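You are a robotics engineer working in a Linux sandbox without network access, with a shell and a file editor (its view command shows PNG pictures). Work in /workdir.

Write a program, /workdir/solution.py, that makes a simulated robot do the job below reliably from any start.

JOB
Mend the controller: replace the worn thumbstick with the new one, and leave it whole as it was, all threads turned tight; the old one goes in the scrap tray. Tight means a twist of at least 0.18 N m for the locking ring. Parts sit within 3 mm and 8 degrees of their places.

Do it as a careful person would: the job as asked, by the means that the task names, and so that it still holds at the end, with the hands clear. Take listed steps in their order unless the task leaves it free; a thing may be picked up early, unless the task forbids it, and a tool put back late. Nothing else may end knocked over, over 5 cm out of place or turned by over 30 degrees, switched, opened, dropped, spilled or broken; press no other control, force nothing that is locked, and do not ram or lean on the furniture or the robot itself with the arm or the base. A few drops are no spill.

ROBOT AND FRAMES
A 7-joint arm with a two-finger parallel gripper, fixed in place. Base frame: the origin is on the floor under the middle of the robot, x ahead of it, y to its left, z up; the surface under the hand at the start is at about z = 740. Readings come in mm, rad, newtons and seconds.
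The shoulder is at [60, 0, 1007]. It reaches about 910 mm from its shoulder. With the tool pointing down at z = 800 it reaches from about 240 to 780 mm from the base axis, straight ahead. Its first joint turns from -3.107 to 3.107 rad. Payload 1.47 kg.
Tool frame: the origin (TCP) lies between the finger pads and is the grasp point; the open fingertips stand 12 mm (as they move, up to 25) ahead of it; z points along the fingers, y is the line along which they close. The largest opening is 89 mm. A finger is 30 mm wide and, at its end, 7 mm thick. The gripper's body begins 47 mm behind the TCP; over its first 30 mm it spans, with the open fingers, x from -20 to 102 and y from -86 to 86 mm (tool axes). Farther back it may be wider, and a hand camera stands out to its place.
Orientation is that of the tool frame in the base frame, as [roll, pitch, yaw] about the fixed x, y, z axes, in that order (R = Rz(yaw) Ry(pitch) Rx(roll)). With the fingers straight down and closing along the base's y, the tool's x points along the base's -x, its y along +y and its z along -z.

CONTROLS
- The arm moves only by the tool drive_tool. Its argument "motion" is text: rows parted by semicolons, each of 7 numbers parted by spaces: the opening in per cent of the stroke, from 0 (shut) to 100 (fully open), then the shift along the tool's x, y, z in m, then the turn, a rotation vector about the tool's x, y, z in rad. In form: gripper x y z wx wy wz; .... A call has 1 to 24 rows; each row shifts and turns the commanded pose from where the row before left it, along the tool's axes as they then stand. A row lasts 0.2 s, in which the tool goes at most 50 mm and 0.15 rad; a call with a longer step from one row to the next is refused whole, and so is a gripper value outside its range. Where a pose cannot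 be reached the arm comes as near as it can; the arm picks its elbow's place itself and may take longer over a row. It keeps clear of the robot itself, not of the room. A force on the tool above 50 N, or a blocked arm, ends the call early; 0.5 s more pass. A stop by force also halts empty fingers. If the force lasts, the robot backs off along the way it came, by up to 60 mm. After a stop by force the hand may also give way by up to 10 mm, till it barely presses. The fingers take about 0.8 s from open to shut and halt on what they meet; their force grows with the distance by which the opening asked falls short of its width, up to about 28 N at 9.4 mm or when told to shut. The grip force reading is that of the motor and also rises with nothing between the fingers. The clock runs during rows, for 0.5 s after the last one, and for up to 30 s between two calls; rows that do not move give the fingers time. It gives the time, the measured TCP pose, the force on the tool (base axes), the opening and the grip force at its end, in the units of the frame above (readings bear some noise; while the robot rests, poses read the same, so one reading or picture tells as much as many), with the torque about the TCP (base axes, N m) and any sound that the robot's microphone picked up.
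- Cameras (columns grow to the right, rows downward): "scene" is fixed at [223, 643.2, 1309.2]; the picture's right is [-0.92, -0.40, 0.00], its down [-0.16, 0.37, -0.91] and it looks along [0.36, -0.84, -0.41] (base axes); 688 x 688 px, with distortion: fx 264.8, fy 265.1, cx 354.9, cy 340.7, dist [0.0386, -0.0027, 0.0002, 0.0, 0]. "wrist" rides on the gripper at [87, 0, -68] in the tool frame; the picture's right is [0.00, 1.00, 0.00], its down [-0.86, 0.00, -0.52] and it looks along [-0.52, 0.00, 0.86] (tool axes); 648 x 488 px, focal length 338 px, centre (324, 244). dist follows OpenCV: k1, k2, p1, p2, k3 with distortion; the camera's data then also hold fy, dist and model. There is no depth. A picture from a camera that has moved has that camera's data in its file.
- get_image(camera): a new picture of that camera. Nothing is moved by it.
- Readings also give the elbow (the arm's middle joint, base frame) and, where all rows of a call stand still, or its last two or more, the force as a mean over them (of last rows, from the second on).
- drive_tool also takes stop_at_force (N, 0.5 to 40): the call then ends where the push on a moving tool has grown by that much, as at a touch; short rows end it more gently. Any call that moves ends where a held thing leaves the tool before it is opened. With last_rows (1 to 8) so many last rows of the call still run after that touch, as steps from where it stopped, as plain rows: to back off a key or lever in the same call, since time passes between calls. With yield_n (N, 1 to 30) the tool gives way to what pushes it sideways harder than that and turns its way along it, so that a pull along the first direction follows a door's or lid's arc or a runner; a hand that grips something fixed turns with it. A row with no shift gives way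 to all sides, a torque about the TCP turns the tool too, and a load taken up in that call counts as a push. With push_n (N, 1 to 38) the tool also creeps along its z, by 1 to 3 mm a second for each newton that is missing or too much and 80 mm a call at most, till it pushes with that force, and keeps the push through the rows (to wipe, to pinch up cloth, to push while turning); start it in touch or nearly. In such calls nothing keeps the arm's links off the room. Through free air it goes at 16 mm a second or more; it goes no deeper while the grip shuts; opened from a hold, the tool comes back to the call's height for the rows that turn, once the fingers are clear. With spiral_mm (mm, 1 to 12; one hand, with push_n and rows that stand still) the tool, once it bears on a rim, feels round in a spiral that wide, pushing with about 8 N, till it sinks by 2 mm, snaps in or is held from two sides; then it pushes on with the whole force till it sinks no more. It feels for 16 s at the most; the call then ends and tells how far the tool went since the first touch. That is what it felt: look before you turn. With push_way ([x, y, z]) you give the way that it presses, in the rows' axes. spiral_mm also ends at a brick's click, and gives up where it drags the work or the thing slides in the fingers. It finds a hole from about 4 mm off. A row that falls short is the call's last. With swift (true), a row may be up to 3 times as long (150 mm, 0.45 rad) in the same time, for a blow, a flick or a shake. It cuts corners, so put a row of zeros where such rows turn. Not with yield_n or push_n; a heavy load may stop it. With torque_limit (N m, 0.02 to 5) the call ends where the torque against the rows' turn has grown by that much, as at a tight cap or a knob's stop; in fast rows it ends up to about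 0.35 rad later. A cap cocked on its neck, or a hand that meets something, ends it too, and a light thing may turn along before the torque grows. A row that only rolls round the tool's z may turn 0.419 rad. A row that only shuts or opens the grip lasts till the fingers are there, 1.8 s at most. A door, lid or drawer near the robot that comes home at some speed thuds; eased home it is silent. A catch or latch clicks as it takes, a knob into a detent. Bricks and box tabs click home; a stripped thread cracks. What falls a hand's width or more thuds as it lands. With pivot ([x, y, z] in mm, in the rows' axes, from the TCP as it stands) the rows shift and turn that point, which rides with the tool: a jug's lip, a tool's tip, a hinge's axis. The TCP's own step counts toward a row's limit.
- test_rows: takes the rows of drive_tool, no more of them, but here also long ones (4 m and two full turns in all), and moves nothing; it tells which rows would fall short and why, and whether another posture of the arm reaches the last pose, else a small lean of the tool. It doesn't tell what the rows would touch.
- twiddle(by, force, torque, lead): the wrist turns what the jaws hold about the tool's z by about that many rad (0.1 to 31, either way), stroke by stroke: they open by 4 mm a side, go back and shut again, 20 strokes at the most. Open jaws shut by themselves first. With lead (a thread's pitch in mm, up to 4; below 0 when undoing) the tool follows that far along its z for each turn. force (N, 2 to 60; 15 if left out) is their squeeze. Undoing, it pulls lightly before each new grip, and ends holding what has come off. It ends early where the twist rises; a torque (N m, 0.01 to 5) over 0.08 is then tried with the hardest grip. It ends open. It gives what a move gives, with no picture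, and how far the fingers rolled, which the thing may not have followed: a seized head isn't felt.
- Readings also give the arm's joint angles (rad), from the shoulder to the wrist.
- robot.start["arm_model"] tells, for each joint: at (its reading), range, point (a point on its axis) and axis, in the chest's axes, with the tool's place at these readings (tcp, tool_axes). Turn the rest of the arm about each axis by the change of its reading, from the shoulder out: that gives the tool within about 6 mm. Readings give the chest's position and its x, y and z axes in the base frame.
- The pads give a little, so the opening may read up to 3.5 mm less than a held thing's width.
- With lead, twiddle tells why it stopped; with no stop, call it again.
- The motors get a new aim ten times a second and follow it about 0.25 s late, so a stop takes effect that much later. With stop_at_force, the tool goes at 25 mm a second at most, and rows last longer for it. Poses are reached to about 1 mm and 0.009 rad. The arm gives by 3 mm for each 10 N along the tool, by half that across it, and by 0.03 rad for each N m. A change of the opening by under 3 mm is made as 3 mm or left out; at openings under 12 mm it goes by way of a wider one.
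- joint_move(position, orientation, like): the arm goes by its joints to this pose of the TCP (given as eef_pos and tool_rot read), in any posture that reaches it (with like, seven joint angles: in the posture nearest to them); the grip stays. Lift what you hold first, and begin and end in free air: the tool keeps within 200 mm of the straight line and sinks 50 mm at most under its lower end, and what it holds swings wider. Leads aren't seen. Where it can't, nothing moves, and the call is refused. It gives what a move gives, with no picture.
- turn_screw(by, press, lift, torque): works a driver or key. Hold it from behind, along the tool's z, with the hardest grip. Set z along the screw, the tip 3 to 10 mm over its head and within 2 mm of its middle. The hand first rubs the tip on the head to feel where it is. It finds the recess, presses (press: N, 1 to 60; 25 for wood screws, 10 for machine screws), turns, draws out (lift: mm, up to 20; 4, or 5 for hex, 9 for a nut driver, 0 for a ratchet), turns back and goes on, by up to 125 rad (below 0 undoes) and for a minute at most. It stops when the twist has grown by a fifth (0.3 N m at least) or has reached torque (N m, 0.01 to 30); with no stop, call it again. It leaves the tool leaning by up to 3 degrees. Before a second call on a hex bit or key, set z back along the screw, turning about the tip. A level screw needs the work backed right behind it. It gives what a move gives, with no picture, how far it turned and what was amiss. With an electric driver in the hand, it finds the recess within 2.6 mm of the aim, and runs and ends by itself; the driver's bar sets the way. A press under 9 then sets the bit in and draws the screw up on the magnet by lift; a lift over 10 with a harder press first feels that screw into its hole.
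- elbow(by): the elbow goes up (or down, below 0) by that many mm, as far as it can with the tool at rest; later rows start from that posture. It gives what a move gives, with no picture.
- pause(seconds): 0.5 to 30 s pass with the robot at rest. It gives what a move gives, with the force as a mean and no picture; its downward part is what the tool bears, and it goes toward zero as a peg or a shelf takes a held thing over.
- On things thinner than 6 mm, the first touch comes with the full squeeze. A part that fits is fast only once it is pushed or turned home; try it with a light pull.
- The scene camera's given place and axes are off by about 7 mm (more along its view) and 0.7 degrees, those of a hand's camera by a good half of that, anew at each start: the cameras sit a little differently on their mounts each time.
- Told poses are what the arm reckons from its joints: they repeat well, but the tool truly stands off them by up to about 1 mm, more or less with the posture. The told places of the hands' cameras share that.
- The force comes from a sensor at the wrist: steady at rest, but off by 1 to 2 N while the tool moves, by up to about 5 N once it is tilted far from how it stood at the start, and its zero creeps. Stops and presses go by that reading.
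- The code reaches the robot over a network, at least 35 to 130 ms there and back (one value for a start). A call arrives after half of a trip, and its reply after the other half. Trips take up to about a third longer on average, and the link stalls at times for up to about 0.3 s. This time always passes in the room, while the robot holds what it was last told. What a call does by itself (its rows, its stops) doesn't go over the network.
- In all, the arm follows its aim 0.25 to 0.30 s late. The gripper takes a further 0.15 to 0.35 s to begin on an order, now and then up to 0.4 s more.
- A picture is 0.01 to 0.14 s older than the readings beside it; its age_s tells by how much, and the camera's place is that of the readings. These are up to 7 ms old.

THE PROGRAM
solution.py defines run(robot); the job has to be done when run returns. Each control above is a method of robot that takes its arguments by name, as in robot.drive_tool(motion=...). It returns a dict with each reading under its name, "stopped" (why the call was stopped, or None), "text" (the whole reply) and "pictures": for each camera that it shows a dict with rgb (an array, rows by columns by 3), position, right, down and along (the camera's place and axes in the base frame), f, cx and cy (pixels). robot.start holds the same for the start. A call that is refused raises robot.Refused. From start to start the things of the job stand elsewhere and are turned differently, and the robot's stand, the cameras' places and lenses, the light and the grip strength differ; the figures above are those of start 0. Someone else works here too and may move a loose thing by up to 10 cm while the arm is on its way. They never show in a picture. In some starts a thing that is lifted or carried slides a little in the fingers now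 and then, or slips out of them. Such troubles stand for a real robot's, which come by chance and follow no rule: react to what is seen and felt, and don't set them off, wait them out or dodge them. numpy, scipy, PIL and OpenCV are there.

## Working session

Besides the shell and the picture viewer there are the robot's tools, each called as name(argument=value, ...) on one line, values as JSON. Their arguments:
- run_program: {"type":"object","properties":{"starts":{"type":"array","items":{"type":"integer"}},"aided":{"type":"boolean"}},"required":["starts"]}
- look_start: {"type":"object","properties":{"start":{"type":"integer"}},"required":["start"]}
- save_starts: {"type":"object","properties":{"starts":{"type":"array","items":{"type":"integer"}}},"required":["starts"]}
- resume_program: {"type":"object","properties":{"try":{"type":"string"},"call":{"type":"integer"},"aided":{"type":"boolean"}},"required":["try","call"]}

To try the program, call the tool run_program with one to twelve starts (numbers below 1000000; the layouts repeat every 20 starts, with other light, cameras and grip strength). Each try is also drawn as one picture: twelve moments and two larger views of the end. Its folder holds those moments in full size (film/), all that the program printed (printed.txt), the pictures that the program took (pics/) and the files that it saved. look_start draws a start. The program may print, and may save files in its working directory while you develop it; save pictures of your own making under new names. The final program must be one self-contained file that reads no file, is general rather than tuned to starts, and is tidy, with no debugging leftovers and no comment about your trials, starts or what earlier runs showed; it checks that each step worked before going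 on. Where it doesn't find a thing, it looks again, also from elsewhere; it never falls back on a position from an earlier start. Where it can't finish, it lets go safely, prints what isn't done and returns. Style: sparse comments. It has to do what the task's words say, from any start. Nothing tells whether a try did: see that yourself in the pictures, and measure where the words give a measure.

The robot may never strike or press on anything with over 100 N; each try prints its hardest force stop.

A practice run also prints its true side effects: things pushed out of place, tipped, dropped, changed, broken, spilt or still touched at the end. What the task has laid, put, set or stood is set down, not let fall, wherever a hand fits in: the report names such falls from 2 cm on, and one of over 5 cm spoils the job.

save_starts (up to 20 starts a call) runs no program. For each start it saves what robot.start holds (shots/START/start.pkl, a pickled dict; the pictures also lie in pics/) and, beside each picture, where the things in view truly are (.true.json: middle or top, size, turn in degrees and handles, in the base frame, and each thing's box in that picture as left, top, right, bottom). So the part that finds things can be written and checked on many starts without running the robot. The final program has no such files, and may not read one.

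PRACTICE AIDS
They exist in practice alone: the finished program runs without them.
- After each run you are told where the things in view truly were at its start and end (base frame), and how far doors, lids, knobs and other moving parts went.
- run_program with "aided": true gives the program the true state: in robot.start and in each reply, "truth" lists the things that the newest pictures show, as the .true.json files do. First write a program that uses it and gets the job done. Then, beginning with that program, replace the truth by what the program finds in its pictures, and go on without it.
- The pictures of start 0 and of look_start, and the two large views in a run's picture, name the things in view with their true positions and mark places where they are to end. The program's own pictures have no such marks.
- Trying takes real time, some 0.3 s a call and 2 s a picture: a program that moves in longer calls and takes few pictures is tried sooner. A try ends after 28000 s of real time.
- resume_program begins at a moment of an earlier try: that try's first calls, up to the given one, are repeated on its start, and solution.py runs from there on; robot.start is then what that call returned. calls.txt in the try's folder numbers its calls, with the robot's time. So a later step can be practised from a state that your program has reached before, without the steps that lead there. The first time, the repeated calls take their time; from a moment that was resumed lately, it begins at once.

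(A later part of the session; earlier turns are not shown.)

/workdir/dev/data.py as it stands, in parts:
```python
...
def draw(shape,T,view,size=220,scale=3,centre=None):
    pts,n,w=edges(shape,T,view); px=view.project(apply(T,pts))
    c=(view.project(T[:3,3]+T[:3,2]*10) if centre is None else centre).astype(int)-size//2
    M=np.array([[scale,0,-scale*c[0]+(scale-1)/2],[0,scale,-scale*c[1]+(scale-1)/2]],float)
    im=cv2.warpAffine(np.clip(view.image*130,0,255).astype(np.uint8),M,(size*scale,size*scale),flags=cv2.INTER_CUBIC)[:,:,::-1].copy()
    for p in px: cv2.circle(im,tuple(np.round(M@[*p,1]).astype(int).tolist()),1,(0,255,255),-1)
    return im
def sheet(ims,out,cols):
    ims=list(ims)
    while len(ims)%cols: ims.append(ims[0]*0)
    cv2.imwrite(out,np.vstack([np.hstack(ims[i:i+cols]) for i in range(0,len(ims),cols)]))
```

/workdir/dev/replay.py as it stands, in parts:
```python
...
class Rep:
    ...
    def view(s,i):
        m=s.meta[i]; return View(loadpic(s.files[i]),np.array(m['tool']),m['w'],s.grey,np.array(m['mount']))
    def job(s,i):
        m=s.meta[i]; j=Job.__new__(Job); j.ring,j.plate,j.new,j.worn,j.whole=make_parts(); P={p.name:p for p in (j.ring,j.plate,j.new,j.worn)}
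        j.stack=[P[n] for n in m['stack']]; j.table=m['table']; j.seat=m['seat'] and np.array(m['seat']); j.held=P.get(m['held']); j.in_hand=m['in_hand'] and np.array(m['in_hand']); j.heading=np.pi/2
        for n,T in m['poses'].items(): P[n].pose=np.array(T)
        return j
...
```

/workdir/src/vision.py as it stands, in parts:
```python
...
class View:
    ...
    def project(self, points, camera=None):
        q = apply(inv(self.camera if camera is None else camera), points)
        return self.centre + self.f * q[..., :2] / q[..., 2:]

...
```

```bash
cd /workdir && cat runs/019_start0/log.txt | cut -c1-210
```

```text
   #1 t5 [421.2, 401.8, 1030.0] [-3.14, 0.003, 2.321] e [-39.  672.2  12.8] F [0.1, 0.1, 0.1] T [-0.02, 0.0, 0.0] w 88.8 
   #2 pic 0
   #3 t12 [496.7, 317.7, 1030.0] [3.142, -0.001, 2.114] e [-0.2  0.3  0. ] F [0.0, -0.1, 0.1] T [0.02, 0.01, 0.01] w 88.8 
   #4 pic 1
  survey  [0.55, 0.63, 0.45, 0.52, 1.0, 0.65, 0.62, 0.52] ('[619.1 145.9 764.5] y0.2 t0.7', '[523.  255.9 738.3] y82.7 t0.7', array([613., -61.], dtype=float32), np.float64(90.16207049662741))
   #5 t19 [507.5, 19.8, 851.8] [-3.138, 0.002, 1.573] e [-0.5 -0.2 -0.2] F [0.0, -0.1, 0.2] T [0.0, 0.0, -0.01] w 0.0 
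   #6 t20 [507.6, 19.1, 786.8] [-3.141, 0.0, 1.572] e [-0.4 -0.9  0.6] F [0.0, -0.3, 0.2] T [0.04, 0.0, 0.01] w 0.0 
   #7 t24 [508.3, 20.6, 764.5] [-3.141, 0.0, 1.572] e [ 0.3  0.6 14.3] F [-0.4, 0.1, 0.7] T [-0.01, 0.0, 0.0] w 0.0 stop_at_force=2.5 STOP stopped in row 17: touch
  touch_table  [] 740.3
   #8 t25 [507.8, 20.5, 852.3] [3.138, 0.002, 1.574] e [-0.5 -0.1 -0. ] F [0.5, 0.2, 0.6] T [-0.03, 0.07, -0.02] w 77.3 
   #9 t27 [618.0, 146.6, 884.7] [3.14, 0.003, 1.576] e [-1.1  0.7 -0.6] F [-0.2, 0.0, 0.2] T [0.0, -0.04, -0.02] w 88.8 
   #10 pic 2
   #11 t30 [618.5, 150.3, 855.3] [-3.142, 0.003, 0.707] e [-0.6  0.4  0. ] F [-0.1, 0.3, 0.1] T [-0.04, 0.0, 0.0] w 88.8 
   #12 pic 3
   #13 t35 [620.8, 154.6, 854.6] [-3.141, 0.004, 2.8] e [-0.4  0.3 -0.7] F [0.0, 0.1, 0.0] T [-0.01, 0.0, 0.0] w 88.8 
   #14 pic 4
   #15 t38 [622.0, 144.7, 852.1] [3.14, 0.0, 1.576] e [-0.4  0.5 -0.2] F [0.0, 0.1, 0.1] T [-0.02, 0.01, 0.0] w 88.8 
   #16 t39 [621.8, 144.5, 849.9] [3.14, 0.0, 1.58] e [-0.6  0.3 -0.4] F [-0.2, 0.2, 0.1] T [-0.03, -0.03, 0.0] w 88.8 
   #17 pic 5
  calibrate  [0.99, 0.92, 0.98, 0.97] ('[624.8 149.6 770.3] y0.5 t0.0', array([ 5.73,  0.43, -2.93]), 'ERR [-0.2 -0.4  0.3] yaw 0.5 tilt 0.0/0')
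UNSCREW
   #18 t41 [621.6, 144.6, 852.1] [3.14, 0.0, 1.58] e [-0.8  0.4 -0.2] F [0.1, 0.2, 0.0] T [-0.03, 0.01, -0.01] w 69.9 
   #19 t43 [623.8, 149.6, 852.1] [-3.141, -0.002, 0.705] e [-0.9  0.  -0.2] F [0.1, -0.5, -0.2] T [0.06, 0.01, -0.01] w 69.9 
   #20 t44 [624.8, 149.7, 829.2] [-3.141, -0.002, 0.705] e [0.  0.  0.5] F [-0.1, 0.1, 0.2] T [-0.02, -0.01, 0.0] w 69.9 
   #21 t46 [623.9, 150.3, 808.1] [-3.141, 0.0, 0.705] e [-0.9  0.7 -0.6] F [0.1, 0.1, 0.2] T [-0.02, 0.02, 0.0] w 69.9 stop_at_force=5 
   #22 t48 [625.1, 148.9, 798.4] [-3.141, -0.002, 0.696] e [ 0.3 -0.7 -0.3] F [0.0, 0.2, 0.1] T [-0.02, 0.0, 0.0] w 69.9 stop_at_force=5 
   #23 t50 [625.2, 149.0, 798.8] [-3.141, -0.002, 0.696] e [0.1 0.1 0.4] F [0.07, 0.19, 0.14] T [-0.04, 0.01, 0.01] w 56.4 
   #24 t54 [625.0, 150.1, 799.7] [3.141, 0.002, 2.796] e [0.2 0.5 0.4] F [0.3, 0.4, 0.0] T [-0.04, -0.03, 0.0] w 56.4 
   #25 t55 [624.9, 150.1, 799.7] [3.141, 0.002, 2.794] e [0.1 0.5 0.4] F [0.03, 0.19, -0.03] T [-0.04, -0.02, 0.0] w 68.3 
   #26 t59 [625.4, 149.7, 799.4] [3.136, 0.003, 0.702] e [0.6 0.1 0.7] F [0.2, -0.5, 0.0] T [0.03, 0.03, -0.01] w 68.3 
   #27 t61 [625.3, 150.0, 799.5] [3.138, 0.003, 0.702] e [0.5 0.4 0.8] F [-0.16, 0.18, 0.09] T [-0.02, -0.01, 0.0] w 55.7 
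   #28 t65 [625.2, 150.4, 800.1] [-3.138, 0.005, 2.798] e [0.4 0.8 0.8] F [-0.1, 0.4, -0.1] T [0.0, -0.07, -0.03] w 55.7 
   #29 t66 [625.2, 150.1, 800.0] [-3.138, 0.005, 2.798] e [0.4 0.5 0.7] F [-0.3, 0.44, 0.04] T [0.0, -0.03, 0.0] w 68.1 
   #30 t70 [624.8, 149.8, 799.4] [3.141, 0.004, 0.703] e [0.  0.2 0.7] F [-0.3, 0.1, -0.1] T [-0.01, -0.04, 0.01] w 68.1 
   #31 t72 [625.0, 149.4, 799.4] [3.141, 0.004, 0.705] e [ 0.2 -0.2  0.7] F [-0.21, 0.13, 0.06] T [-0.03, -0.03, 0.0] w 56.4 
   #32 t76 [625.2, 150.2, 800.2] [-3.138, 0.003, 2.803] e [0.4 0.6 0.9] F [1.6, 0.7, 0.6] T [0.02, -0.06, 0.01] w 56.4 
   #33 t77 [625.2, 149.9, 799.5] [-3.138, 0.003, 2.794] e [0.4 0.3 0.2] F [0.97, 0.45, 0.06] T [-0.03, 0.0, 0.0] w 67.6 
   #34 t81 [624.6, 150.4, 798.9] [3.14, 0.005, 0.702] e [-0.2  0.8  0.2] F [-0.4, 0.2, -0.3] T [-0.03, -0.05, 0.0] w 67.6 
   #35 t82 [624.9, 150.0, 799.3] [3.138, 0.005, 0.703] e [0.1 0.4 0.6] F [-0.21, 0.22, 0.08] T [-0.03, -0.03, 0.0] w 56.4 
   #36 t86 [625.2, 150.1, 799.6] [-3.138, 0.007, 2.796] e [0.4 0.5 0.3] F [0.0, 0.4, 0.2] T [-0.02, -0.03, 0.0] w 56.4 
   #37 t88 [625.2, 150.1, 799.7] [-3.138, 0.007, 2.796] e [0.4 0.5 0.4] F [-0.16, 0.22, 0.09] T [-0.04, -0.01, 0.0] w 68.3 
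   #38 t92 [624.9, 149.7, 799.1] [3.14, 0.003, 0.705] e [0.1 0.1 0.4] F [-0.1, 0.1, -0.1] T [-0.02, -0.01, 0.01] w 68.3 
   #39 t94 [625.1, 149.6, 799.2] [3.14, 0.003, 0.703] e [ 0.3 -0.   0.5] F [-0.1, 0.22, 0.12] T [-0.06, 0.01, 0.0] w 55.7 
   #40 t97 [625.0, 150.1, 799.9] [-3.14, 0.004, 2.796] e [0.2 0.5 0.6] F [0.0, 1.4, 1.3] T [0.08, -0.08, -0.03] w 55.7 
   #41 t99 [624.6, 149.4, 799.6] [-3.14, 0.004, 2.796] e [-0.2 -0.2  0.3] F [-0.07, 0.52, 0.39] T [-0.03, -0.01, 0.01] w 68.1 
   #42 t102 [624.9, 149.4, 799.2] [3.136, 0.004, 0.7] e [ 0.1 -0.2  0.5] F [-0.2, 0.2, 0.0] T [-0.03, -0.02, -0.02] w 68.1 
   #43 t104 [624.6, 150.0, 798.9] [3.136, 0.005, 0.702] e [-0.2  0.4  0.2] F [-0.21, 0.24, 0.09] T [-0.02, 0.01, 0.0] w 56.4 
   #44 t108 [624.9, 150.4, 799.7] [-3.138, 0.005, 2.794] e [0.1 0.8 0.4] F [-0.4, 0.4, 0.1] T [-0.02, -0.11, 0.0] w 56.4 
   #45 t110 [624.9, 150.4, 799.7] [-3.138, 0.005, 2.794] e [0.1 0.8 0.4] F [-0.39, 0.27, 0.03] T [-0.05, -0.04, 0.0] w 67.6 
   #46 t114 [625.0, 149.8, 799.3] [3.14, 0.003, 0.703] e [0.2 0.2 0.6] F [-0.1, 0.4, 0.1] T [-0.05, -0.01, 0.0] w 67.6 
   #47 t116 [624.8, 150.1, 799.2] [-3.141, 0.005, 0.705] e [0.  0.5 0.5] F [-0.18, 0.26, 0.14] T [-0.02, -0.01, 0.0] w 56.4 
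   #48 t119 [624.9, 149.6, 799.5] [-3.138, 0.004, 2.796] e [ 0.1 -0.   0.2] F [-0.1, 0.4, 0.2] T [-0.05, -0.02, 0.0] w 56.4 
   #49 t122 [624.6, 149.5, 804.8] [-3.138, 0.004, 2.794] e [-0.2 -0.1  0.5] F [-0.27, 0.28, -0.08] T [-0.02, -0.03, 0.0] w 56.4 
PARK locking ring
   #50 t123 [624.7, 150.3, 852.9] [-3.138, 0.004, 2.794] e [-0.1  0.7  0.6] F [-0.3, 0.1, -0.1] T [-0.02, -0.04, -0.01] w 56.4 
   #51 t126 [508.0, 20.3, 852.7] [-3.14, 0.005, 1.578] e [0.1 0.1 0.4] F [-0.1, 0.3, -0.2] T [-0.04, -0.01, 0.0] w 56.4 
   #52 t126 [508.4, 20.1, 799.8] [-3.14, 0.005, 1.58] e [ 0.5 -0.1  0.2] F [-0.5, 0.1, -0.2] T [-0.02, -0.06, 0.01] w 56.4 
   #53 pic 6
  see_in_hand True [0.99] (array([ 0.3, -0.3, -0.3]), array([-0.2,  0.3]), 'ERR [ 0.1 -0.7 -0.2] yaw 0.0 tilt 0.4/0')
   #54 t128 [508.5, 20.2, 787.3] [-3.14, 0.005, 1.58] e [0.4 0.1 0.7] F [-0.3, 0.3, -0.1] T [-0.02, -0.04, 0.01] w 56.4 
   #55 t132 [508.1, 20.2, 764.3] [-3.142, 0.005, 1.573] e [-0.1  0.1 15.7] F [-0.3, 0.3, 0.7] T [-0.03, -0.03, 0.0] w 56.4 stop_at_force=3.5 STOP stopped in row 18: touch
   #56 t133 [508.1, 20.2, 764.3] [-3.14, 0.005, 1.573] e [0. 0. 0.] F [-0.2, 0.23, 0.17] T [-0.03, -0.03, 0.0] w 70.8 
   #57 t135 [507.6, 19.8, 814.5] [-3.142, 0.005, 1.573] e [-0.5 -0.6  0.2] F [-0.2, 0.3, 0.0] T [-0.03, -0.02, -0.01] w 70.8 
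   #58 pic 7
  see locking ring True [0.95] ('[507.7  19.8 739.8] y-69.5 t0.5', 'ERR [-0.3 -1.2  0. ] yaw 0.0 tilt 0.5/0')
 = park True
PICK face plate
   #59 t136 [507.8, 19.8, 852.3] [-3.14, 0.005, 1.573] e [-0.3 -0.6  0. ] F [-0.2, 0.1, -0.1] T [0.0, -0.02, 0.0] w 58.9 
   #60 t138 [625.0, 149.5, 856.7] [-3.14, 0.005, 1.573] e [ 0.3 -0.1  0.3] F [-0.1, 0.2, 0.3] T [-0.01, -0.03, -0.01] w 58.9 
   #61 pic 8
  see_controller True [0.74] ('[624.2 149.2 770.3] y1.4 t0.0', [587.0, 149.0, 763.0], -89.0)
  see face plate True [0.74] ('[624.2 149.2 775.3] y1.4 t0.0', 'ERR [-0.8 -0.8  0.3] yaw 0.4 tilt 0.0/0')
   #62 t140 [625.2, 148.9, 838.7] [3.14, 0.003, 1.573] e [ 1.  -0.3  0.3] F [0.0, 0.1, 0.4] T [-0.02, -0.02, 0.0] w 58.9 
   #63 t142 [623.9, 148.9, 816.2] [3.14, 0.003, 1.573] e [-0.3 -0.3 -0.2] F [-0.1, 0.0, 0.2] T [0.01, -0.02, 0.0] w 58.9 stop_at_force=5 
   #64 t144 [623.1, 149.7, 806.1] [-3.14, -0.005, 1.573] e [-1.1  0.5 -0.3] F [-0.4, 0.2, 0.1] T [-0.04, -0.08, 0.0] w 58.9 stop_at_force=5 
   #65 pic 9
  see_controller True [0.81] ('[624.8 149.7 770.3] y1.7 t0.0', [587.0, 149.0, 763.0], -89.0)
  see face plate True [0.81] ('[624.8 149.7 775.3] y1.7 t0.0', 'ERR [-0.2 -0.3  0.3] yaw 0.7 tilt 0.0/0')
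   #66 t146 [623.4, 149.7, 806.3] [-3.14, -0.005, 1.573] e [-0.8  0.5 -0.1] F [-0.22, 0.05, 0.22] T [0.01, -0.01, 0.0] w 42.3 
PARK face plate
   #67 t147 [623.4, 149.4, 852.5] [-3.138, -0.005, 1.573] e [-0.8  0.2  0.2] F [-0.4, 0.0, -0.3] T [0.0, -0.04, -0.01] w 42.3 
   #68 t149 [414.1, 149.7, 853.2] [-3.141, -0.005, 1.573] e [-0.4 -0.3  0.9] F [-0.2, 0.3, 0.0] T [-0.02, -0.02, 0.0] w 42.3 
   #69 t150 [414.3, 151.0, 807.0] [-3.14, -0.005, 1.573] e [-0.2  0.9  0.7] F [-0.3, 0.1, 0.1] T [0.0, -0.04, 0.0] w 42.3 
   #70 pic 10
  see_in_hand True [0.93] (array([-1.8, -0.4,  0.8]), array([-0.2, -0.6]), 'ERR [-0.1 -1.7 -0.9] yaw -0.5 tilt 0.7/0')
   #71 t151 [414.1, 152.1, 794.3] [-3.14, -0.006, 1.595] e [-0.8  0.2 -0.1] F [-0.2, -0.1, 0.0] T [0.02, -0.04, 0.0] w 42.3 
   #72 t155 [414.5, 151.9, 771.6] [3.14, 0.003, 1.595] e [-0.4  0.  15.2] F [-0.1, 0.2, 0.8] T [-0.02, -0.02, 0.0] w 42.3 stop_at_force=3.5 STOP stopped in row 18: touch
   #73 t157 [414.4, 151.9, 771.5] [3.14, 0.003, 1.595] e [-0.1  0.  -0.1] F [-0.17, 0.19, 0.19] T [0.0, -0.02, 0.0] w 56.4 
   #74 t158 [414.6, 152.2, 821.2] [3.14, 0.002, 1.595] e [ 0.2  0.2 -0.4] F [-0.2, 0.1, 0.2] T [-0.01, -0.03, 0.0] w 56.4 
   #75 pic 11
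  see face plate True [0.96] ('[414.  151.7 740.2] y3.3 t0.1', 'ERR [ 0.  -0.3  0.2] yaw 0.3 tilt 0.1/0')
 = park True
PICK worn thumbstick
   #76 t159 [414.8, 152.3, 852.0] [3.14, 0.002, 1.595] e [ 0.4  0.3 -0.3] F [-0.3, 0.0, 0.1] T [0.01, -0.04, 0.0] w 31.5 
   #77 t162 [630.3, 149.5, 858.1] [-3.136, 0.003, 1.571] e [ 0.5 -0.4 -1.2] F [-0.4, 0.1, 0.1] T [-0.01, -0.06, 0.01] w 31.5 
   #78 pic 12
  see_controller True [0.73] ('[623.9 149.7 770.3] y1.4 t0.0', [586.0, 149.0, 763.0], -89.0)
  see worn thumbstick True [0.73] ('[628.9 149.9 770.7] y1.4 t0.0', 'ERR [-0.1 -0.1  0.3] yaw 0.4 tilt 0.0/0')
   #79 t163 [629.8, 149.6, 840.9] [-3.138, 0.003, 1.571] e [ 0.9 -0.2 -0.4] F [-0.2, 0.3, 0.2] T [-0.03, -0.04, 0.0] w 31.5 
   #80 t165 [628.2, 150.3, 818.7] [3.138, 0.0, 1.571] e [-0.8  0.4 -0.6] F [-0.3, 0.4, 0.0] T [-0.06, -0.04, 0.0] w 31.5 stop_at_force=5 
   #81 t167 [629.1, 149.9, 810.1] [3.138, 0.0, 1.579] e [ 0.2 -0.   0.8] F [-0.4, 0.1, 0.2] T [0.0, -0.06, 0.0] w 31.5 stop_at_force=5 
   #82 pic 13
  see_controller True [0.71] ('[624.4 149.9 770.3] y1.9 t0.0', [586.0, 149.0, 763.0], -89.0)
  see worn thumbstick True [0.71] ('[629.4 150.1 770.7] y1.9 t0.0', 'ERR [0.4 0.1 0.3] yaw 0.9 tilt 0.0/0')
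   #83 t169 [628.9, 150.0, 810.0] [3.138, 0.0, 1.579] e [-0.   0.1  0.7] F [-0.29, 0.17, 0.28] T [-0.04, -0.03, 0.0] w 15.6 
SCRAP worn thumbstick
   #84 t170 [629.1, 149.9, 852.6] [3.138, 0.0, 1.579] e [ 0.2 -0.   0.3] F [-0.2, 0.0, 0.0] T [0.0, -0.03, -0.01] w 15.6 
   #85 t172 [614.7, -85.6, 895.5] [-3.136, -0.004, 1.579] e [1.6 0.4 0.2] F [-0.1, 0.2, 0.1] T [-0.02, -0.02, 0.0] w 15.6 
   #86 pic 14
   #87 t174 [626.1, -71.9, 851.4] [-3.138, -0.003, 1.585] e [ 1.5  0.2 -0.9] F [-0.2, 0.1, -0.1] T [-0.01, -0.03, 0.0] w 15.6 
   #88 t175 [626.3, -71.7, 818.9] [3.142, -0.002, 1.585] e [1.7 0.4 0.3] F [-0.3, 0.1, 0.2] T [0.0, -0.04, 0.0] w 15.6 
   #89 pic 15
  see_in_hand False [0.0, 0.49] (array([ 0.1, -0. ,  0.7]), array([0. , 0.2]), 'ERR [ 0.3 -0.6  0.2] yaw 0.3 tilt 0.3/0')
   #90 t176 [626.5, -71.9, 805.3] [-3.14, -0.004, 1.585] e [ 1.9  0.2 -0.3] F [-0.1, 0.3, 0.0] T [-0.05, -0.02, 0.0] w 15.6 
   #91 t180 [624.8, -72.3, 784.1] [-3.14, -0.002, 1.585] e [ 0.2 -0.3 16.5] F [-0.1, 0.1, 0.3] T [-0.01, -0.04, 0.0] w 15.6 stop_at_force=3.5 STOP stopped in row 17: touch
   #92 t181 [624.8, -72.3, 784.0] [-3.14, -0.004, 1.585] e [ 0.   0.  -0.1] F [-0.26, 0.16, 0.17] T [-0.03, -0.03, 0.0] w 29.9 
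   #93 t182 [624.7, -72.5, 834.0] [3.141, -0.002, 1.576] e [-0.2 -0.1 -0.1] F [-0.2, 0.1, -0.1] T [-0.01, -0.01, -0.01] w 29.9 
   #94 t184 [624.4, -71.9, 852.0] [-3.138, -0.002, 1.576] e [-0.5  0.5 -0.3] F [-0.1, 0.2, 0.0] T [-0.02, -0.02, 0.0] w 88.3 
   #95 t185 [623.9, -96.7, 895.0] [3.136, 0.002, 1.569] e [-1.1  0.3 -0.3] F [-0.3, 0.4, -0.2] T [-0.04, -0.04, 0.0] w 88.3 
   #96 pic 16
  is_scrapped True [] [625. -72.]
 = scrap True
PICK new thumbstick
   #97 t189 [524.2, 256.3, 850.5] [3.14, 0.009, 1.41] e [ 1.4  0.2 -1.8] F [0.2, 0.1, -0.3] T [-0.01, 0.03, 0.0] w 32.0 
   #98 t190 [524.0, 256.7, 825.1] [3.141, 0.009, 1.412] e [ 1.2  0.6 -1.8] F [-0.3, 0.2, 0.2] T [-0.02, -0.06, 0.01] w 32.0 
   #99 pic 17
  see new thumbstick True [0.99] ('[528.  258.5 743.1] y82.3 t0.3', 'ERR [ 0.  -1.6 -1.3] yaw 0.3 tilt 0.3/0')
   #100 t191 [529.7, 259.0, 813.3] [3.14, 0.007, 1.402] e [ 1.7  0.5 -0.4] F [-0.3, 0.1, 0.3] T [-0.02, -0.06, 0.0] w 32.0 
   #101 t193 [527.6, 258.4, 791.0] [3.138, -0.004, 1.403] e [-0.4  0.  -0.7] F [-0.4, 0.2, 0.2] T [-0.01, -0.05, 0.0] w 32.0 stop_at_force=5 
   #102 t195 [528.4, 258.7, 781.6] [-3.136, 0.002, 1.412] e [ 0.4  0.2 -0.1] F [-0.5, 0.0, 0.0] T [0.0, -0.07, 0.01] w 32.0 stop_at_force=5 
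   #103 pic 18
  see new thumbstick True [0.99] ('[528.4 258.8 744. ] y82.1 t0.3', 'ERR [ 0.5 -1.2 -0.4] yaw 0.1 tilt 0.3/0')
   #104 t196 [528.3, 258.6, 781.6] [-3.136, 0.002, 1.412] e [ 0.3  0.1 -0.1] F [-0.41, 0.12, 0.25] T [-0.02, -0.06, 0.01] w 15.2 
INSERT new thumbstick
   #105 t197 [528.1, 258.2, 851.4] [-3.136, 0.002, 1.412] e [ 0.1 -0.3 -0.9] F [-0.3, 0.3, -0.3] T [-0.05, -0.05, -0.01] w 15.2 
   #106 t199 [630.9, 115.7, 854.4] [-3.138, -0.005, 1.578] e [1.5 0.6 0.1] F [-0.4, 0.4, 0.4] T [-0.05, -0.06, 0.01] w 15.2 
   #107 pic 19
  see_in_hand True [0.76] (array([ 0.6, -0.4, -1.1]), array([0.7, 0.5]), 'ERR [ 0.4 -0.7  0.5] yaw 0.8 tilt 0.8/1')
  see_controller True [0.79] ('[623.7 149.4 770.3] y1.4 t0.0', [586.0, 149.0, 763.0], -89.0)
   #108 t200 [630.0, 149.2, 853.7] [3.137, -0.007, 1.574] e [ 1.   0.4 -0.6] F [-0.3, 0.1, 0.0] T [-0.01, -0.04, 0.0] w 15.2 
   #109 t202 [629.6, 149.5, 823.7] [3.137, -0.007, 1.574] e [ 0.7  0.7 -0.5] F [-0.2, 0.2, 0.0] T [-0.02, -0.03, 0.0] w 15.2 
   #110 pic 20
  see_in_hand True [0.85] (array([ 0.6, -0. , -1.2]), array([0.3, 0.6]), 'ERR [ 0.6 -0.8 -0. ] yaw 0.4 tilt 0.4/0')
   #111 t204 [628.8, 148.5, 816.6] [3.131, -0.017, 1.573] e [-0.1 -0.4 -0.6] F [-0.3, 0.2, 0.1] T [-0.03, -0.05, 0.0] w 15.2 stop_at_force=3.5 
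   #112 t205 [628.7, 148.8, 814.5] [3.133, -0.017, 1.573] e [-0.2 -0.   0.8] F [-0.4, 0.2, 0.0] T [-0.02, -0.05, 0.01] w 15.2 stop_at_force=3.5 
   #113 t207 [629.0, 149.0, 807.6] [3.136, -0.007, 1.564] e [0.  0.2 2.4] F [-0.3, 0.2, 0.5] T [-0.02, -0.05, 0.0] w 15.2 stop_at_force=3.5 STOP stopped in row 7: touche
   #114 t208 [628.9, 149.0, 807.5] [3.136, -0.007, 1.564] e [-0.1  0.  -0.1] F [-0.26, 0.15, 0.24] T [-0.01, -0.03, 0.0] w 28.8 
   #115 t209 [628.6, 148.7, 857.3] [3.136, -0.007, 1.564] e [-0.1  0.  -0.3] F [-0.2, 0.4, -0.1] T [-0.05, -0.02, 0.0] w 28.8 
   #116 pic 21
  is_seated new thumbstick True [0.92] ('[-0.1  0.8  1. ] y-1.6 t0.8', 'ERR [-0.3  0.4  1.3] yaw -1.2 tilt 0.8/0')
 = insert True
PICK face plate
   #117 t212 [413.4, 150.7, 851.5] [3.136, -0.004, 1.609] e [-0.6 -1.1 -0.8] F [-0.4, 0.2, 0.2] T [-0.03, -0.04, 0.0] w 58.9 
   #118 t213 [414.2, 151.3, 821.2] [3.138, -0.002, 1.609] e [ 0.2 -0.5 -0. ] F [-0.5, 0.0, 0.4] T [0.0, -0.08, 0.0] w 58.9 
   #119 pic 22
  see face plate True [0.97] ('[414.2 151.8 740.2] y3.2 t0.4', 'ERR [ 0.2 -0.1  0.2] yaw 0.2 tilt 0.4/0')
   #120 t214 [414.5, 151.3, 802.7] [3.138, -0.002, 1.609] e [ 0.2 -0.6 -0.5] F [-0.2, 0.3, 0.0] T [-0.03, -0.04, 0.01] w 58.9 
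   #121 t216 [414.2, 151.4, 781.8] [-3.138, 0.0, 1.601] e [-0.  -0.4  0.5] F [-0.2, 0.2, 0.2] T [-0.02, -0.04, 0.0] w 58.9 stop_at_force=5 
   #122 t218 [414.4, 152.3, 770.6] [-3.138, 0.0, 1.609] e [ 0.1  0.4 -0.7] F [-0.3, 0.0, 0.0] T [0.0, -0.06, 0.0] w 58.9 stop_at_force=5 
   #123 pic 23
  see face plate True [0.92] ('[414.4 151.7 740.1] y3.3 t0.7', 'ERR [ 0.5 -0.2  0.1] yaw 0.3 tilt 0.7/0')
   #124 t220 [414.5, 152.4, 770.8] [-3.138, 0.0, 1.609] e [ 0.2  0.5 -0.5] F [-0.41, 0.11, 0.09] T [-0.01, -0.07, 0.0] w 42.3 
INSERT face plate
   #125 t222 [413.5, 151.9, 851.4] [-3.138, 0.0, 1.609] e [-0.8 -0.  -0.9] F [-0.4, 0.0, -0.1] T [0.0, -0.05, 0.0] w 42.3 
   #126 t224 [623.3, 115.4, 853.3] [3.14, 0.004, 1.578] e [-0.5  1.  -1. ] F [-0.4, 0.2, -0.7] T [-0.02, -0.06, 0.0] w 42.3 
   #127 pic 24
  see_in_hand True [0.82] (array([-1. ,  0. , -0.3]), array([0.9, 0.3]), 'ERR [ 0.3 -0.7 -0.5] yaw 0.6 tilt 1.1/0')
  see_controller True [0.75] ('[624.2 149.7 770.3] y1.1 t0.0', [586.0, 149.0, 763.0], -89.0)
   #128 t225 [623.3, 151.8, 854.1] [3.133, -0.012, 1.569] e [-0.7  1.4 -0.2] F [-0.2, 0.0, 0.0] T [0.01, -0.03, -0.01] w 42.3 
   #129 t226 [624.0, 152.1, 841.0] [3.133, -0.014, 1.569] e [-0.   1.7 -0.1] F [-0.4, 0.1, 0.0] T [-0.01, -0.05, 0.0] w 42.3 
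   #130 pic 25
  see_in_hand True [0.94] (array([-2.7, -0.2,  0.9]), array([ 0.2, -0.6]), 'ERR [-0.  -2.3 -1. ] yaw 0.0 tilt 1.3/1')
   #131 t227 [624.4, 153.6, 854.4] [-3.132, 0.003, 1.59] e [-0.2  1.2  0.1] F [-0.2, 0.0, -0.2] T [0.0, -0.03, 0.0] w 42.3 
   #132 t228 [624.1, 153.5, 842.4] [-3.134, 0.003, 1.59] e [-0.5  1.1  0.1] F [-0.2, 0.1, 0.1] T [0.0, -0.02, 0.01] w 42.3 
   #133 pic 26
  see_in_hand True [0.96] (array([-2.7, -0.3,  1. ]), array([ 0.1, -0.7]), 'ERR [-0.3 -2.3 -1.6] yaw -0.7 tilt 0.4/0')
   #134 t230 [624.8, 152.5, 835.1] [-3.131, -0.005, 1.59] e [ 0.2  0.1 -0.2] F [-0.5, 0.1, 0.1] T [-0.01, -0.07, 0.0] w 42.3 stop_at_force=3.5 
   #135 t232 [624.2, 152.7, 821.3] [-3.128, -0.005, 1.581] e [-0.4  0.4 -1. ] F [-0.3, -0.2, 0.1] T [0.02, -0.05, -0.01] w 42.3 stop_at_force=3.5 
   #136 t234 [625.1, 152.4, 816.7] [-3.133, -0.002, 1.583] e [ 0.5  0.  12.4] F [-0.4, -0.1, 0.5] T [-0.01, -0.06, 0.01] w 42.3 stop_at_force=3.5 STOP stopped in row 8: touche
   #137 t240 [625.3, 152.4, 805.7] [-3.133, 0.0, 1.585] e [  0.2   0.  -11. ] F [-1.2, -1.8, 4.0] T [-0.08, -0.09, 0.0] w 42.3 push_n=4 
   #138 t242 [625.1, 152.3, 805.6] [-3.133, 0.002, 1.585] e [-0.2 -0.1 -0.1] F [-0.21, -0.08, 0.24] T [0.0, -0.02, 0.0] w 56.4 
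   #139 t243 [625.2, 152.6, 853.6] [-3.135, 0.0, 1.585] e [-0.5  0.2 -2.1] F [-0.4, 0.1, 0.1] T [-0.01, -0.06, -0.01] w 56.4 
   #140 pic 27
  is_seated face plate True [0.85] ('[-0.   1.5 -0.9] y1.1 t0.8', 'ERR [-0.9 -1.  -0.6] yaw 1.1 tilt 0.8/0')
 = insert True
PICK locking ring
   #141 t245 [506.9, 19.8, 849.8] [-3.137, -0.002, 1.578] e [-0.9  0.  -2.5] F [-0.4, 0.1, 0.0] T [-0.02, -0.04, -0.01] w 72.5 
   #142 t246 [507.9, 19.9, 811.9] [-3.135, 0.0, 1.578] e [ 0.1  0.1 -2.4] F [-0.2, 0.2, 0.2] T [-0.03, -0.03, 0.0] w 72.5 
   #143 pic 28
  see locking ring True [0.94] ('[507.3  19.9 739.9] y-69.5 t0.5', 'ERR [-0.7 -1.1  0.1] yaw 0.0 tilt 0.5/0')
   #144 t247 [506.7, 20.1, 794.6] [-3.135, 0.0, 1.578] e [-0.7  0.2 -1.7] F [-0.4, 0.0, 0.2] T [0.01, -0.05, 0.0] w 72.5 
   #145 t250 [507.8, 19.5, 773.8] [3.14, -0.003, 1.567] e [ 0.5 -0.4 -0.5] F [-0.4, 0.0, 0.2] T [0.01, -0.06, 0.01] w 72.5 stop_at_force=5 
   #146 t251 [507.8, 19.6, 764.7] [3.14, -0.003, 1.578] e [ 0.5 -0.3  0.4] F [-0.4, 0.1, 0.3] T [-0.01, -0.05, 0.0] w 72.5 stop_at_force=5 
   #147 pic 29
  see locking ring True [0.95] ('[508.2  20.9 740.8] y-64.9 t0.6', 'ERR [ 0.2 -0.1  1. ] yaw 0.0 tilt 0.6/0')
   #148 t253 [507.7, 19.6, 764.7] [3.14, -0.003, 1.578] e [ 0.4 -0.3  0.4] F [-0.32, 0.13, 0.13] T [-0.04, -0.03, 0.0] w 56.4 
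INSERT locking ring
   #149 t254 [506.4, 20.5, 852.3] [3.142, 0.0, 1.578] e [-0.9  0.6 -0. ] F [-0.3, -0.1, -0.2] T [0.03, -0.04, 0.01] w 56.4 
   #150 t256 [623.8, 115.4, 854.0] [3.142, 0.002, 1.578] e [-0.4  0.8 -0.3] F [-0.4, 0.1, -0.1] T [-0.02, -0.05, -0.01] w 56.4 
   #151 pic 30
  see_in_hand True [0.81] (array([ 0.7,  0.1, -0.7]), array([0.2, 0.3]), 'ERR [-0.1 -0.9  0.4] yaw 0.0 tilt 0.4/0')
  see_controller True [0.79] ('[624.5 151.2 770.3] y1.4 t0.0', [587.0, 150.0, 763.0], -88.0)
   #152 t258 [623.1, 151.1, 854.2] [3.133, -0.003, 1.578] e [-1.2  0.7 -0.1] F [-0.2, 0.2, 0.1] T [-0.02, -0.03, 0.01] w 56.4 
   #153 t259 [623.7, 150.8, 820.5] [3.131, -0.003, 1.578] e [-0.6  0.4  0.4] F [-0.5, 0.1, -0.1] T [-0.02, -0.09, 0.0] w 56.4 
   #154 pic 31
  see_in_hand True [0.99] (array([0.4, 0.1, 0.1]), array([0.1, 0.4]), 'ERR [-0.  -0.8  0.1] yaw 0.0 tilt 0.2/1')
   #155 t261 [624.2, 150.4, 813.0] [3.14, 0.0, 1.577] e [-0.2 -0.  -0.1] F [-0.3, 0.2, 0.1] T [-0.02, -0.04, 0.0] w 56.4 stop_at_force=3.5 
   #156 t262 [624.1, 150.4, 806.9] [3.133, -0.004, 1.569] e [-0.2 -0.  -0.2] F [-0.2, 0.1, -0.1] T [0.0, -0.03, 0.0] w 56.4 stop_at_force=3.5 
   #157 t265 [624.6, 150.5, 799.2] [3.138, -0.003, 1.578] e [0.2 0.1 3.1] F [0.1, 0.2, 0.6] T [-0.02, 0.06, -0.01] w 56.4 stop_at_force=3.5 STOP stopped in row 8: touche
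   #158 t266 [624.5, 150.4, 799.2] [3.138, -0.003, 1.578] e [-0.1 -0.1  0. ] F [-0.33, 0.22, 0.12] T [-0.04, -0.05, 0.0] w 70.8 
   #159 t268 [624.4, 150.3, 848.4] [3.138, -0.003, 1.578] e [-0.  -0.  -0.8] F [-0.4, 0.2, -0.2] T [-0.02, -0.05, 0.0] w 70.8 
   #160 pic 32
  is_seated locking ring True [1.0] ('[-0.2 -0.7 -0.3] y0.0 t0.9', 'ERR [ 0.4 -0.6  0.2] yaw 0.0 tilt 0.9/0')
 = insert True
SCREW_ON
   #161 t269 [624.5, 150.3, 852.5] [3.136, -0.003, 1.578] e [ 0.1 -0.   0.2] F [-0.2, 0.3, -0.1] T [-0.04, -0.02, 0.0] w 70.8 
   #162 t271 [625.3, 151.0, 852.7] [3.136, 0.0, 2.791] e [ 0.8 -0.2  0.4] F [-0.4, 0.1, 0.0] T [-0.01, -0.05, 0.0] w 70.8 
   #163 t272 [624.1, 151.7, 829.0] [3.136, 0.0, 2.789] e [-0.4  0.5  0.3] F [-0.3, 0.0, 0.3] T [0.01, -0.03, 0.0] w 70.8 
   #164 t275 [625.0, 150.8, 808.2] [-3.135, 0.0, 2.798] e [ 0.5 -0.4 -0.5] F [-0.4, 0.1, 0.1] T [-0.01, -0.06, 0.0] w 70.8 stop_at_force=5 
   #165 t276 [624.4, 151.5, 799.0] [3.138, 0.0, 2.798] e [-0.1  0.3  0.3] F [-0.2, 0.2, 0.0] T [-0.03, -0.03, 0.0] w 70.8 stop_at_force=5 
   #166 t278 [624.4, 150.9, 799.4] [3.14, 0.002, 2.796] e [ 0.  -0.6  0.4] F [-0.59, -0.31, 1.4] T [-0.05, -0.02, 0.0] w 56.4 
   #167 t284 [624.8, 150.3, 798.9] [3.139, -0.001, 0.695] e [ 0.3 -0.9  1.3] F [0.3, -0.8, 2.7] T [-0.03, -0.03, 0.02] w 56.4 torque_limit=0.15 
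   #168 t285 [624.5, 151.3, 797.8] [3.14, 0.002, 0.693] e [0.  0.1 0.2] F [0.07, -0.15, 0.98] T [-0.03, -0.01, 0.0] w 67.6 
   #169 t289 [624.4, 151.5, 798.3] [-3.138, 0.003, 2.796] e [-0.1  0.3 -0.4] F [-0.4, 0.1, 0.1] T [0.0, -0.05, 0.0] w 67.6 
   #170 t291 [624.4, 150.9, 798.8] [-3.138, 0.003, 2.796] e [-0.1 -0.3  0.1] F [-0.24, 0.02, 0.18] T [-0.05, -0.06, 0.01] w 55.9 
   #171 t296 [625.1, 150.6, 798.2] [3.14, 0.005, 0.693] e [ 0.6 -0.6  0.6] F [0.0, -2.3, 2.6] T [-0.04, -0.07, 0.04] w 55.9 torque_limit=0.15 
   #172 t298 [624.4, 150.7, 797.2] [3.14, 0.005, 0.693] e [-0.1 -0.5 -0.4] F [-0.24, -0.4, 0.69] T [-0.01, -0.05, 0.0] w 68.3 
   #173 t301 [625.1, 150.6, 798.4] [-3.136, -0.002, 2.791] e [ 0.6 -0.6 -0.3] F [-0.4, 0.3, 0.0] T [-0.03, -0.04, 0.0] w 68.3 
   #174 t303 [625.2, 150.8, 798.6] [-3.134, 0.0, 2.789] e [ 0.7 -0.4 -0.1] F [0.12, -0.78, 0.06] T [-0.05, -0.06, 0.0] w 55.9 
   #175 t309 [624.5, 150.6, 797.9] [-3.14, 0.002, 0.701] e [ 0.  -0.6  0.3] F [-0.8, -0.4, 2.3] T [0.0, -0.02, 0.01] w 55.9 torque_limit=0.15 
   #176 t310 [625.0, 151.1, 797.3] [-3.14, 0.002, 0.701] e [ 0.5 -0.1 -0.3] F [-0.3, 0.1, 0.56] T [-0.02, -0.04, 0.01] w 68.1 
   #177 t314 [624.4, 150.8, 798.5] [-3.14, 0.005, 2.792] e [-0.1 -0.4 -0.2] F [-0.1, 0.1, 0.2] T [-0.02, -0.02, -0.01] w 68.1 
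   #178 t316 [624.4, 150.6, 798.6] [-3.138, 0.003, 2.791] e [-0.1 -0.6 -0.1] F [-0.28, 0.11, 0.27] T [-0.02, -0.05, 0.0] w 56.4 
   #179 t321 [624.6, 150.3, 798.2] [3.14, 0.002, 0.696] e [ 0.1 -0.9  0.6] F [0.1, -2.3, 2.8] T [-0.06, -0.06, 0.03] w 56.4 torque_limit=0.15 
   #180 t322 [624.4, 151.1, 797.0] [3.14, 0.002, 0.696] e [-0.1 -0.1 -0.6] F [-0.14, -0.7, 0.98] T [0.0, -0.05, 0.0] w 67.6 
   #181 t326 [624.7, 151.0, 798.7] [-3.14, 0.0, 2.792] e [ 0.2 -0.2  0. ] F [-0.5, 0.4, -0.1] T [-0.05, -0.06, 0.0] w 67.6 
   #182 t328 [624.7, 150.5, 798.9] [-3.14, 0.0, 2.792] e [ 0.2 -0.7  0.2] F [-0.39, 0.12, 0.13] T [-0.03, -0.04, 0.0] w 56.4 
   #183 t334 [625.1, 150.5, 798.3] [3.14, 0.0, 0.698] e [ 0.6 -0.7  0.7] F [0.0, -2.2, 2.8] T [-0.07, -0.07, 0.04] w 56.4 torque_limit=0.15 
   #184 t335 [624.3, 151.5, 797.7] [3.14, 0.0, 0.698] e [-0.2  0.3  0.1] F [-0.39, -0.4, 1.12] T [-0.05, -0.07, 0.0] w 68.3 
   #185 t339 [624.2, 151.2, 798.1] [-3.138, 0.0, 2.792] e [-0.3 -0.  -0.6] F [-0.2, 0.0, 0.2] T [0.01, -0.05, 0.0] w 68.3 
   #186 t341 [624.4, 150.9, 798.5] [-3.138, 0.0, 2.791] e [-0.1 -0.3 -0.2] F [-0.4, 0.03, 0.16] T [0.02, -0.06, 0.0] w 55.7 
   #187 t346 [625.2, 150.7, 798.1] [3.136, 0.005, 0.696] e [ 0.7 -0.5  0.5] F [0.1, -2.2, 3.0] T [-0.06, -0.06, 0.06] w 55.7 torque_limit=0.15 
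   #188 t348 [624.5, 151.1, 796.9] [-3.138, 0.002, 0.696] e [ 0.  -0.1 -0.7] F [-0.19, -0.86, 1.22] T [-0.05, -0.08, 0.0] w 68.1 
   #189 t352 [624.8, 150.7, 798.6] [-3.14, 0.003, 2.792] e [ 0.3 -0.5 -0.1] F [-0.4, 0.4, 0.0] T [-0.05, -0.05, -0.01] w 68.1 
   #190 t354 [625.1, 150.6, 798.9] [-3.138, 0.005, 2.791] e [ 0.6 -0.6  0.2] F [-0.32, 0.0, 0.26] T [-0.04, -0.05, 0.01] w 56.4 
   #191 t355 [624.8, 150.7, 799.0] [-3.14, 0.002, 2.644] e [ 0.3 -0.5  1.4] F [0.1, 1.9, 0.1] T [0.05, -0.11, -0.19] w 56.4 torque_limit=0.15 STOP stopped in row 4: the torque grew by the amount asked; the comm
 = screw_on True
TIGHTEN
   #192 t356 [624.9, 149.8, 798.8] [3.142, 0.0, 2.647] e [ 0.1 -0.9 -0.2] F [-0.47, 0.88, 0.03] T [-0.03, -0.05, 0.0] w 67.6 
   #193 t358 [625.1, 149.4, 799.0] [3.141, -0.002, 2.077] e [ 0.5 -1.8  0.3] F [-0.2, 0.3, 0.2] T [-0.02, -0.04, 0.0] w 67.6 
   #194 t360 [625.2, 150.1, 799.0] [-3.142, 0.0, 2.08] e [ 0.6 -1.1  0.3] F [0.32, -0.39, 0.09] T [-0.09, -0.06, 0.1] w 55.7 
   #195 t361 [625.1, 150.0, 799.0] [3.141, 0.0, 2.058] e [ 0.5 -1.2  0.3] F [0.1, -0.59, 0.4] T [-0.05, -0.05, 0.04] w 55.7 
   #196 t362 [625.1, 149.7, 799.0] [3.141, 0.0, 2.042] e [ 0.5 -1.5  0.3] F [-0.47, -0.84, 0.4] T [-0.06, -0.08, 0.04] w 55.7 
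   #197 t364 [624.9, 148.9, 799.1] [-3.14, 0.005, 2.021] e [ 0.3 -2.3  0.4] F [0.24, -2.32, 0.24] T [-0.12, -0.04, 0.22] w 55.7 
   #198 t365 [624.8, 147.8, 798.8] [-3.14, 0.005, 2.007] e [ 0.2 -3.4  0.1] F [0.77, -3.66, 0.15] T [-0.15, -0.06, 0.31] w 55.7 
   #199 t366 [624.8, 147.8, 798.8] [-3.14, 0.002, 1.992] e [ 0.2 -3.4  0.1] F [-1.21, -4.16, 0.65] T [-0.13, -0.12, 0.39] w 55.7 
 = tighten True
   #200 t368 [624.9, 148.1, 798.9] [-3.14, 0.002, 1.995] e [ 0.3 -3.1  0.2] F [-0.27, -0.14, 0.02] T [-0.01, -0.07, 0.0] w 69.9 
   #201 t369 [624.4, 149.6, 849.0] [-3.141, 0.002, 1.976] e [-0.2 -1.6  0.3] F [-0.4, 0.1, 0.1] T [0.0, -0.06, 0.0] w 69.9 
   #202 pic 33
  is_seated locking ring True [0.91] ('[-0.2 -2.7 -0.3] y-0.0 t1.3', 'ERR [ 0.4 -0.4  0.2] yaw 0.0 tilt 1.3/0')
   #203 t371 [624.8, 149.6, 852.2] [-3.14, 0.002, 1.976] e [ 0.2 -1.6 -0.1] F [-0.3, 0.1, 0.0] T [-0.01, -0.05, 0.0] w 88.8 
   #204 t373 [626.2, -97.9, 895.1] [-3.142, -0.004, 1.579] e [ 1.1 -0.9 -0.2] F [-0.4, 0.3, 0.1] T [-0.03, -0.06, 0.0] w 88.8 
   #205 pic 34
  is_scrapped True [] [624. -73.]
WITHDRAW
   #206 t375 [626.1, -98.3, 895.0] [-3.142, -0.002, 1.579] e [ 1.  -1.3 -0.3] F [-0.39, 0.1, 0.17] T [-0.01, -0.06, 0.0] w 88.8 
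   #207 t377 [504.5, -79.0, 1030.1] [-3.141, 0.0, 1.319] e [ 1.1 -2.  -0.2] F [-0.2, 0.1, 0.3] T [0.0, -0.04, 0.0] w 88.8 
cpu 14
```

View /workdir/runs/019_start0/film.png

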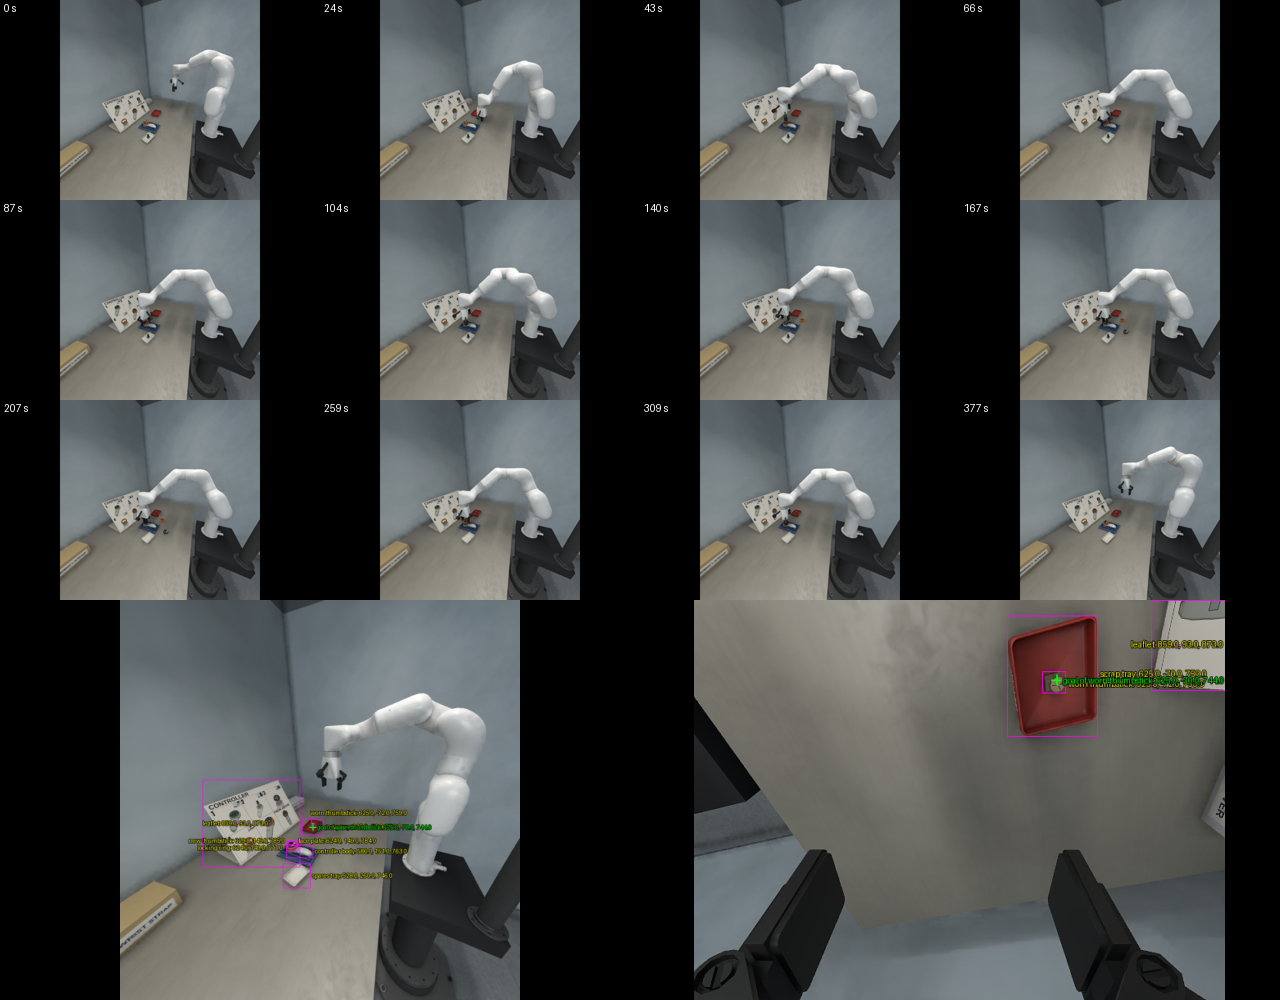

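```bash
cd /workdir && cat dev/replay.py && sed -n 1,80p dev/data.py
```

```text
import sys,glob,json,numpy as np,cv2
from data import loadpic,draw,sheet
exec(open('/workdir/src/vision.py').read()+open('/workdir/src/job.py').read())
np.set_printoptions(precision=2,suppress=True,linewidth=180)
class Rep:
    def __init__(s,name):
        s.d='/workdir/runs/'+name; s.meta=json.load(open(s.d+'/meta.json'))
        s.files=sorted(glob.glob(s.d+'/pics/*wrist.png'))[1:]
        s.grey=np.median(loadpic(s.files[0])['rgb'][:300,100:-100].reshape(-1,3),0).astype(np.float32)
    def view(s,i):
        m=s.meta[i]; return View(loadpic(s.files[i]),np.array(m['tool']),m['w'],s.grey,np.array(m['mount']))
    def job(s,i):
        m=s.meta[i]; j=Job.__new__(Job); j.ring,j.plate,j.new,j.worn,j.whole=make_parts(); P={p.name:p for p in (j.ring,j.plate,j.new,j.worn)}
        j.stack=[P[n] for n in m['stack']]; j.table=m['table']; j.seat=m['seat'] and np.array(m['seat']); j.held=P.get(m['held']); j.in_hand=m['in_hand'] and np.array(m['in_hand']); j.heading=np.pi/2
        for n,T in m['poses'].items(): P[n].pose=np.array(T)
        return j
ring,plate,new,worn,whole=make_parts()
import sys,glob,json,numpy as np,cv2
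sys.path.insert(0,'/workdir/src')
from vision import *
import vision as V
np.set_printoptions(precision=2,suppress=True,linewidth=160)
RUNS=sorted(glob.glob('/workdir/runs/01[456]_start*'))
def loadpic(f):
    p=json.load(open(f[:-4]+'.json')); p['rgb']=cv2.imread(f)[:,:,::-1]; return p
class Run:
    def __init__(s,d):
        s.d=d; s.name=d.split('start')[1]
        s.files=sorted(glob.glob(d+'/pics/*wrist.png'))[1:]
        s.log=json.load(open(d+'/log.json'))
        s.grey=np.median(loadpic(s.files[0])['rgb'][:300].reshape(-1,3),0).astype(np.float32)
        s.mount=np.eye(4)
    def view(s,i):
        e=s.log[i]; T=np.eye(4); T[:3,:3]=Rotation.from_euler('xyz',e['rot']).as_matrix(); T[:3,3]=e['eef']
        return View(loadpic(s.files[i]),T,e['w'],s.grey,s.mount)
    def truth(s,i,name):
        for j in range(i,-1,-1):
            for t in s.log[j]['truth']:
                if t['name']==name and 'centre' in t:
                    return pose(np.array(t['centre'])-[0,0,t['size'][2]/2],[0,0,np.radians(t['yaw']+90)]),t
def draw(shape,T,view,size=220,scale=3,centre=None):
    pts,n,w=edges(shape,T,view); px=view.project(apply(T,pts))
    c=(view.project(T[:3,3]+T[:3,2]*10) if centre is None else centre).astype(int)-size//2
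    M=np.array([[scale,0,-scale*c[0]+(scale-1)/2],[0,scale,-scale*c[1]+(scale-1)/2]],float)
    im=cv2.warpAffine(np.clip(view.image*130,0,255).astype(np.uint8),M,(size*scale,size*scale),flags=cv2.INTER_CUBIC)[:,:,::-1].copy()
    for p in px: cv2.circle(im,tuple(np.round(M@[*p,1]).astype(int).tolist()),1,(0,255,255),-1)
    return im
def sheet(ims,out,cols):
    ims=list(ims)
    while len(ims)%cols: ims.append(ims[0]*0)
    cv2.imwrite(out,np.vstack([np.hstack(ims[i:i+cols]) for i in range(0,len(ims),cols)]))
```

```bash
cd /workdir/dev && export OMP_NUM_THREADS=1 OPENBLAS_NUM_THREADS=1 && cat > t5.py <<'E'
from replay import *
R=Rep('019_start0'); ims=[]
for i,k in ((10,10),(24,24),(25,24),(26,24),(20,19),(15,14)):
    v=R.view(i); j=R.job(k); T=v.tool@j.in_hand
    c=v.project(T[:3,3]+T[:3,2]*10)
    ims.append(draw(j.held.shape,T,v,size=170,scale=3,centre=c))
sheet(ims,'../tmp/a.png',3)
E
python3 t5.py
```

```text
(no output)
```

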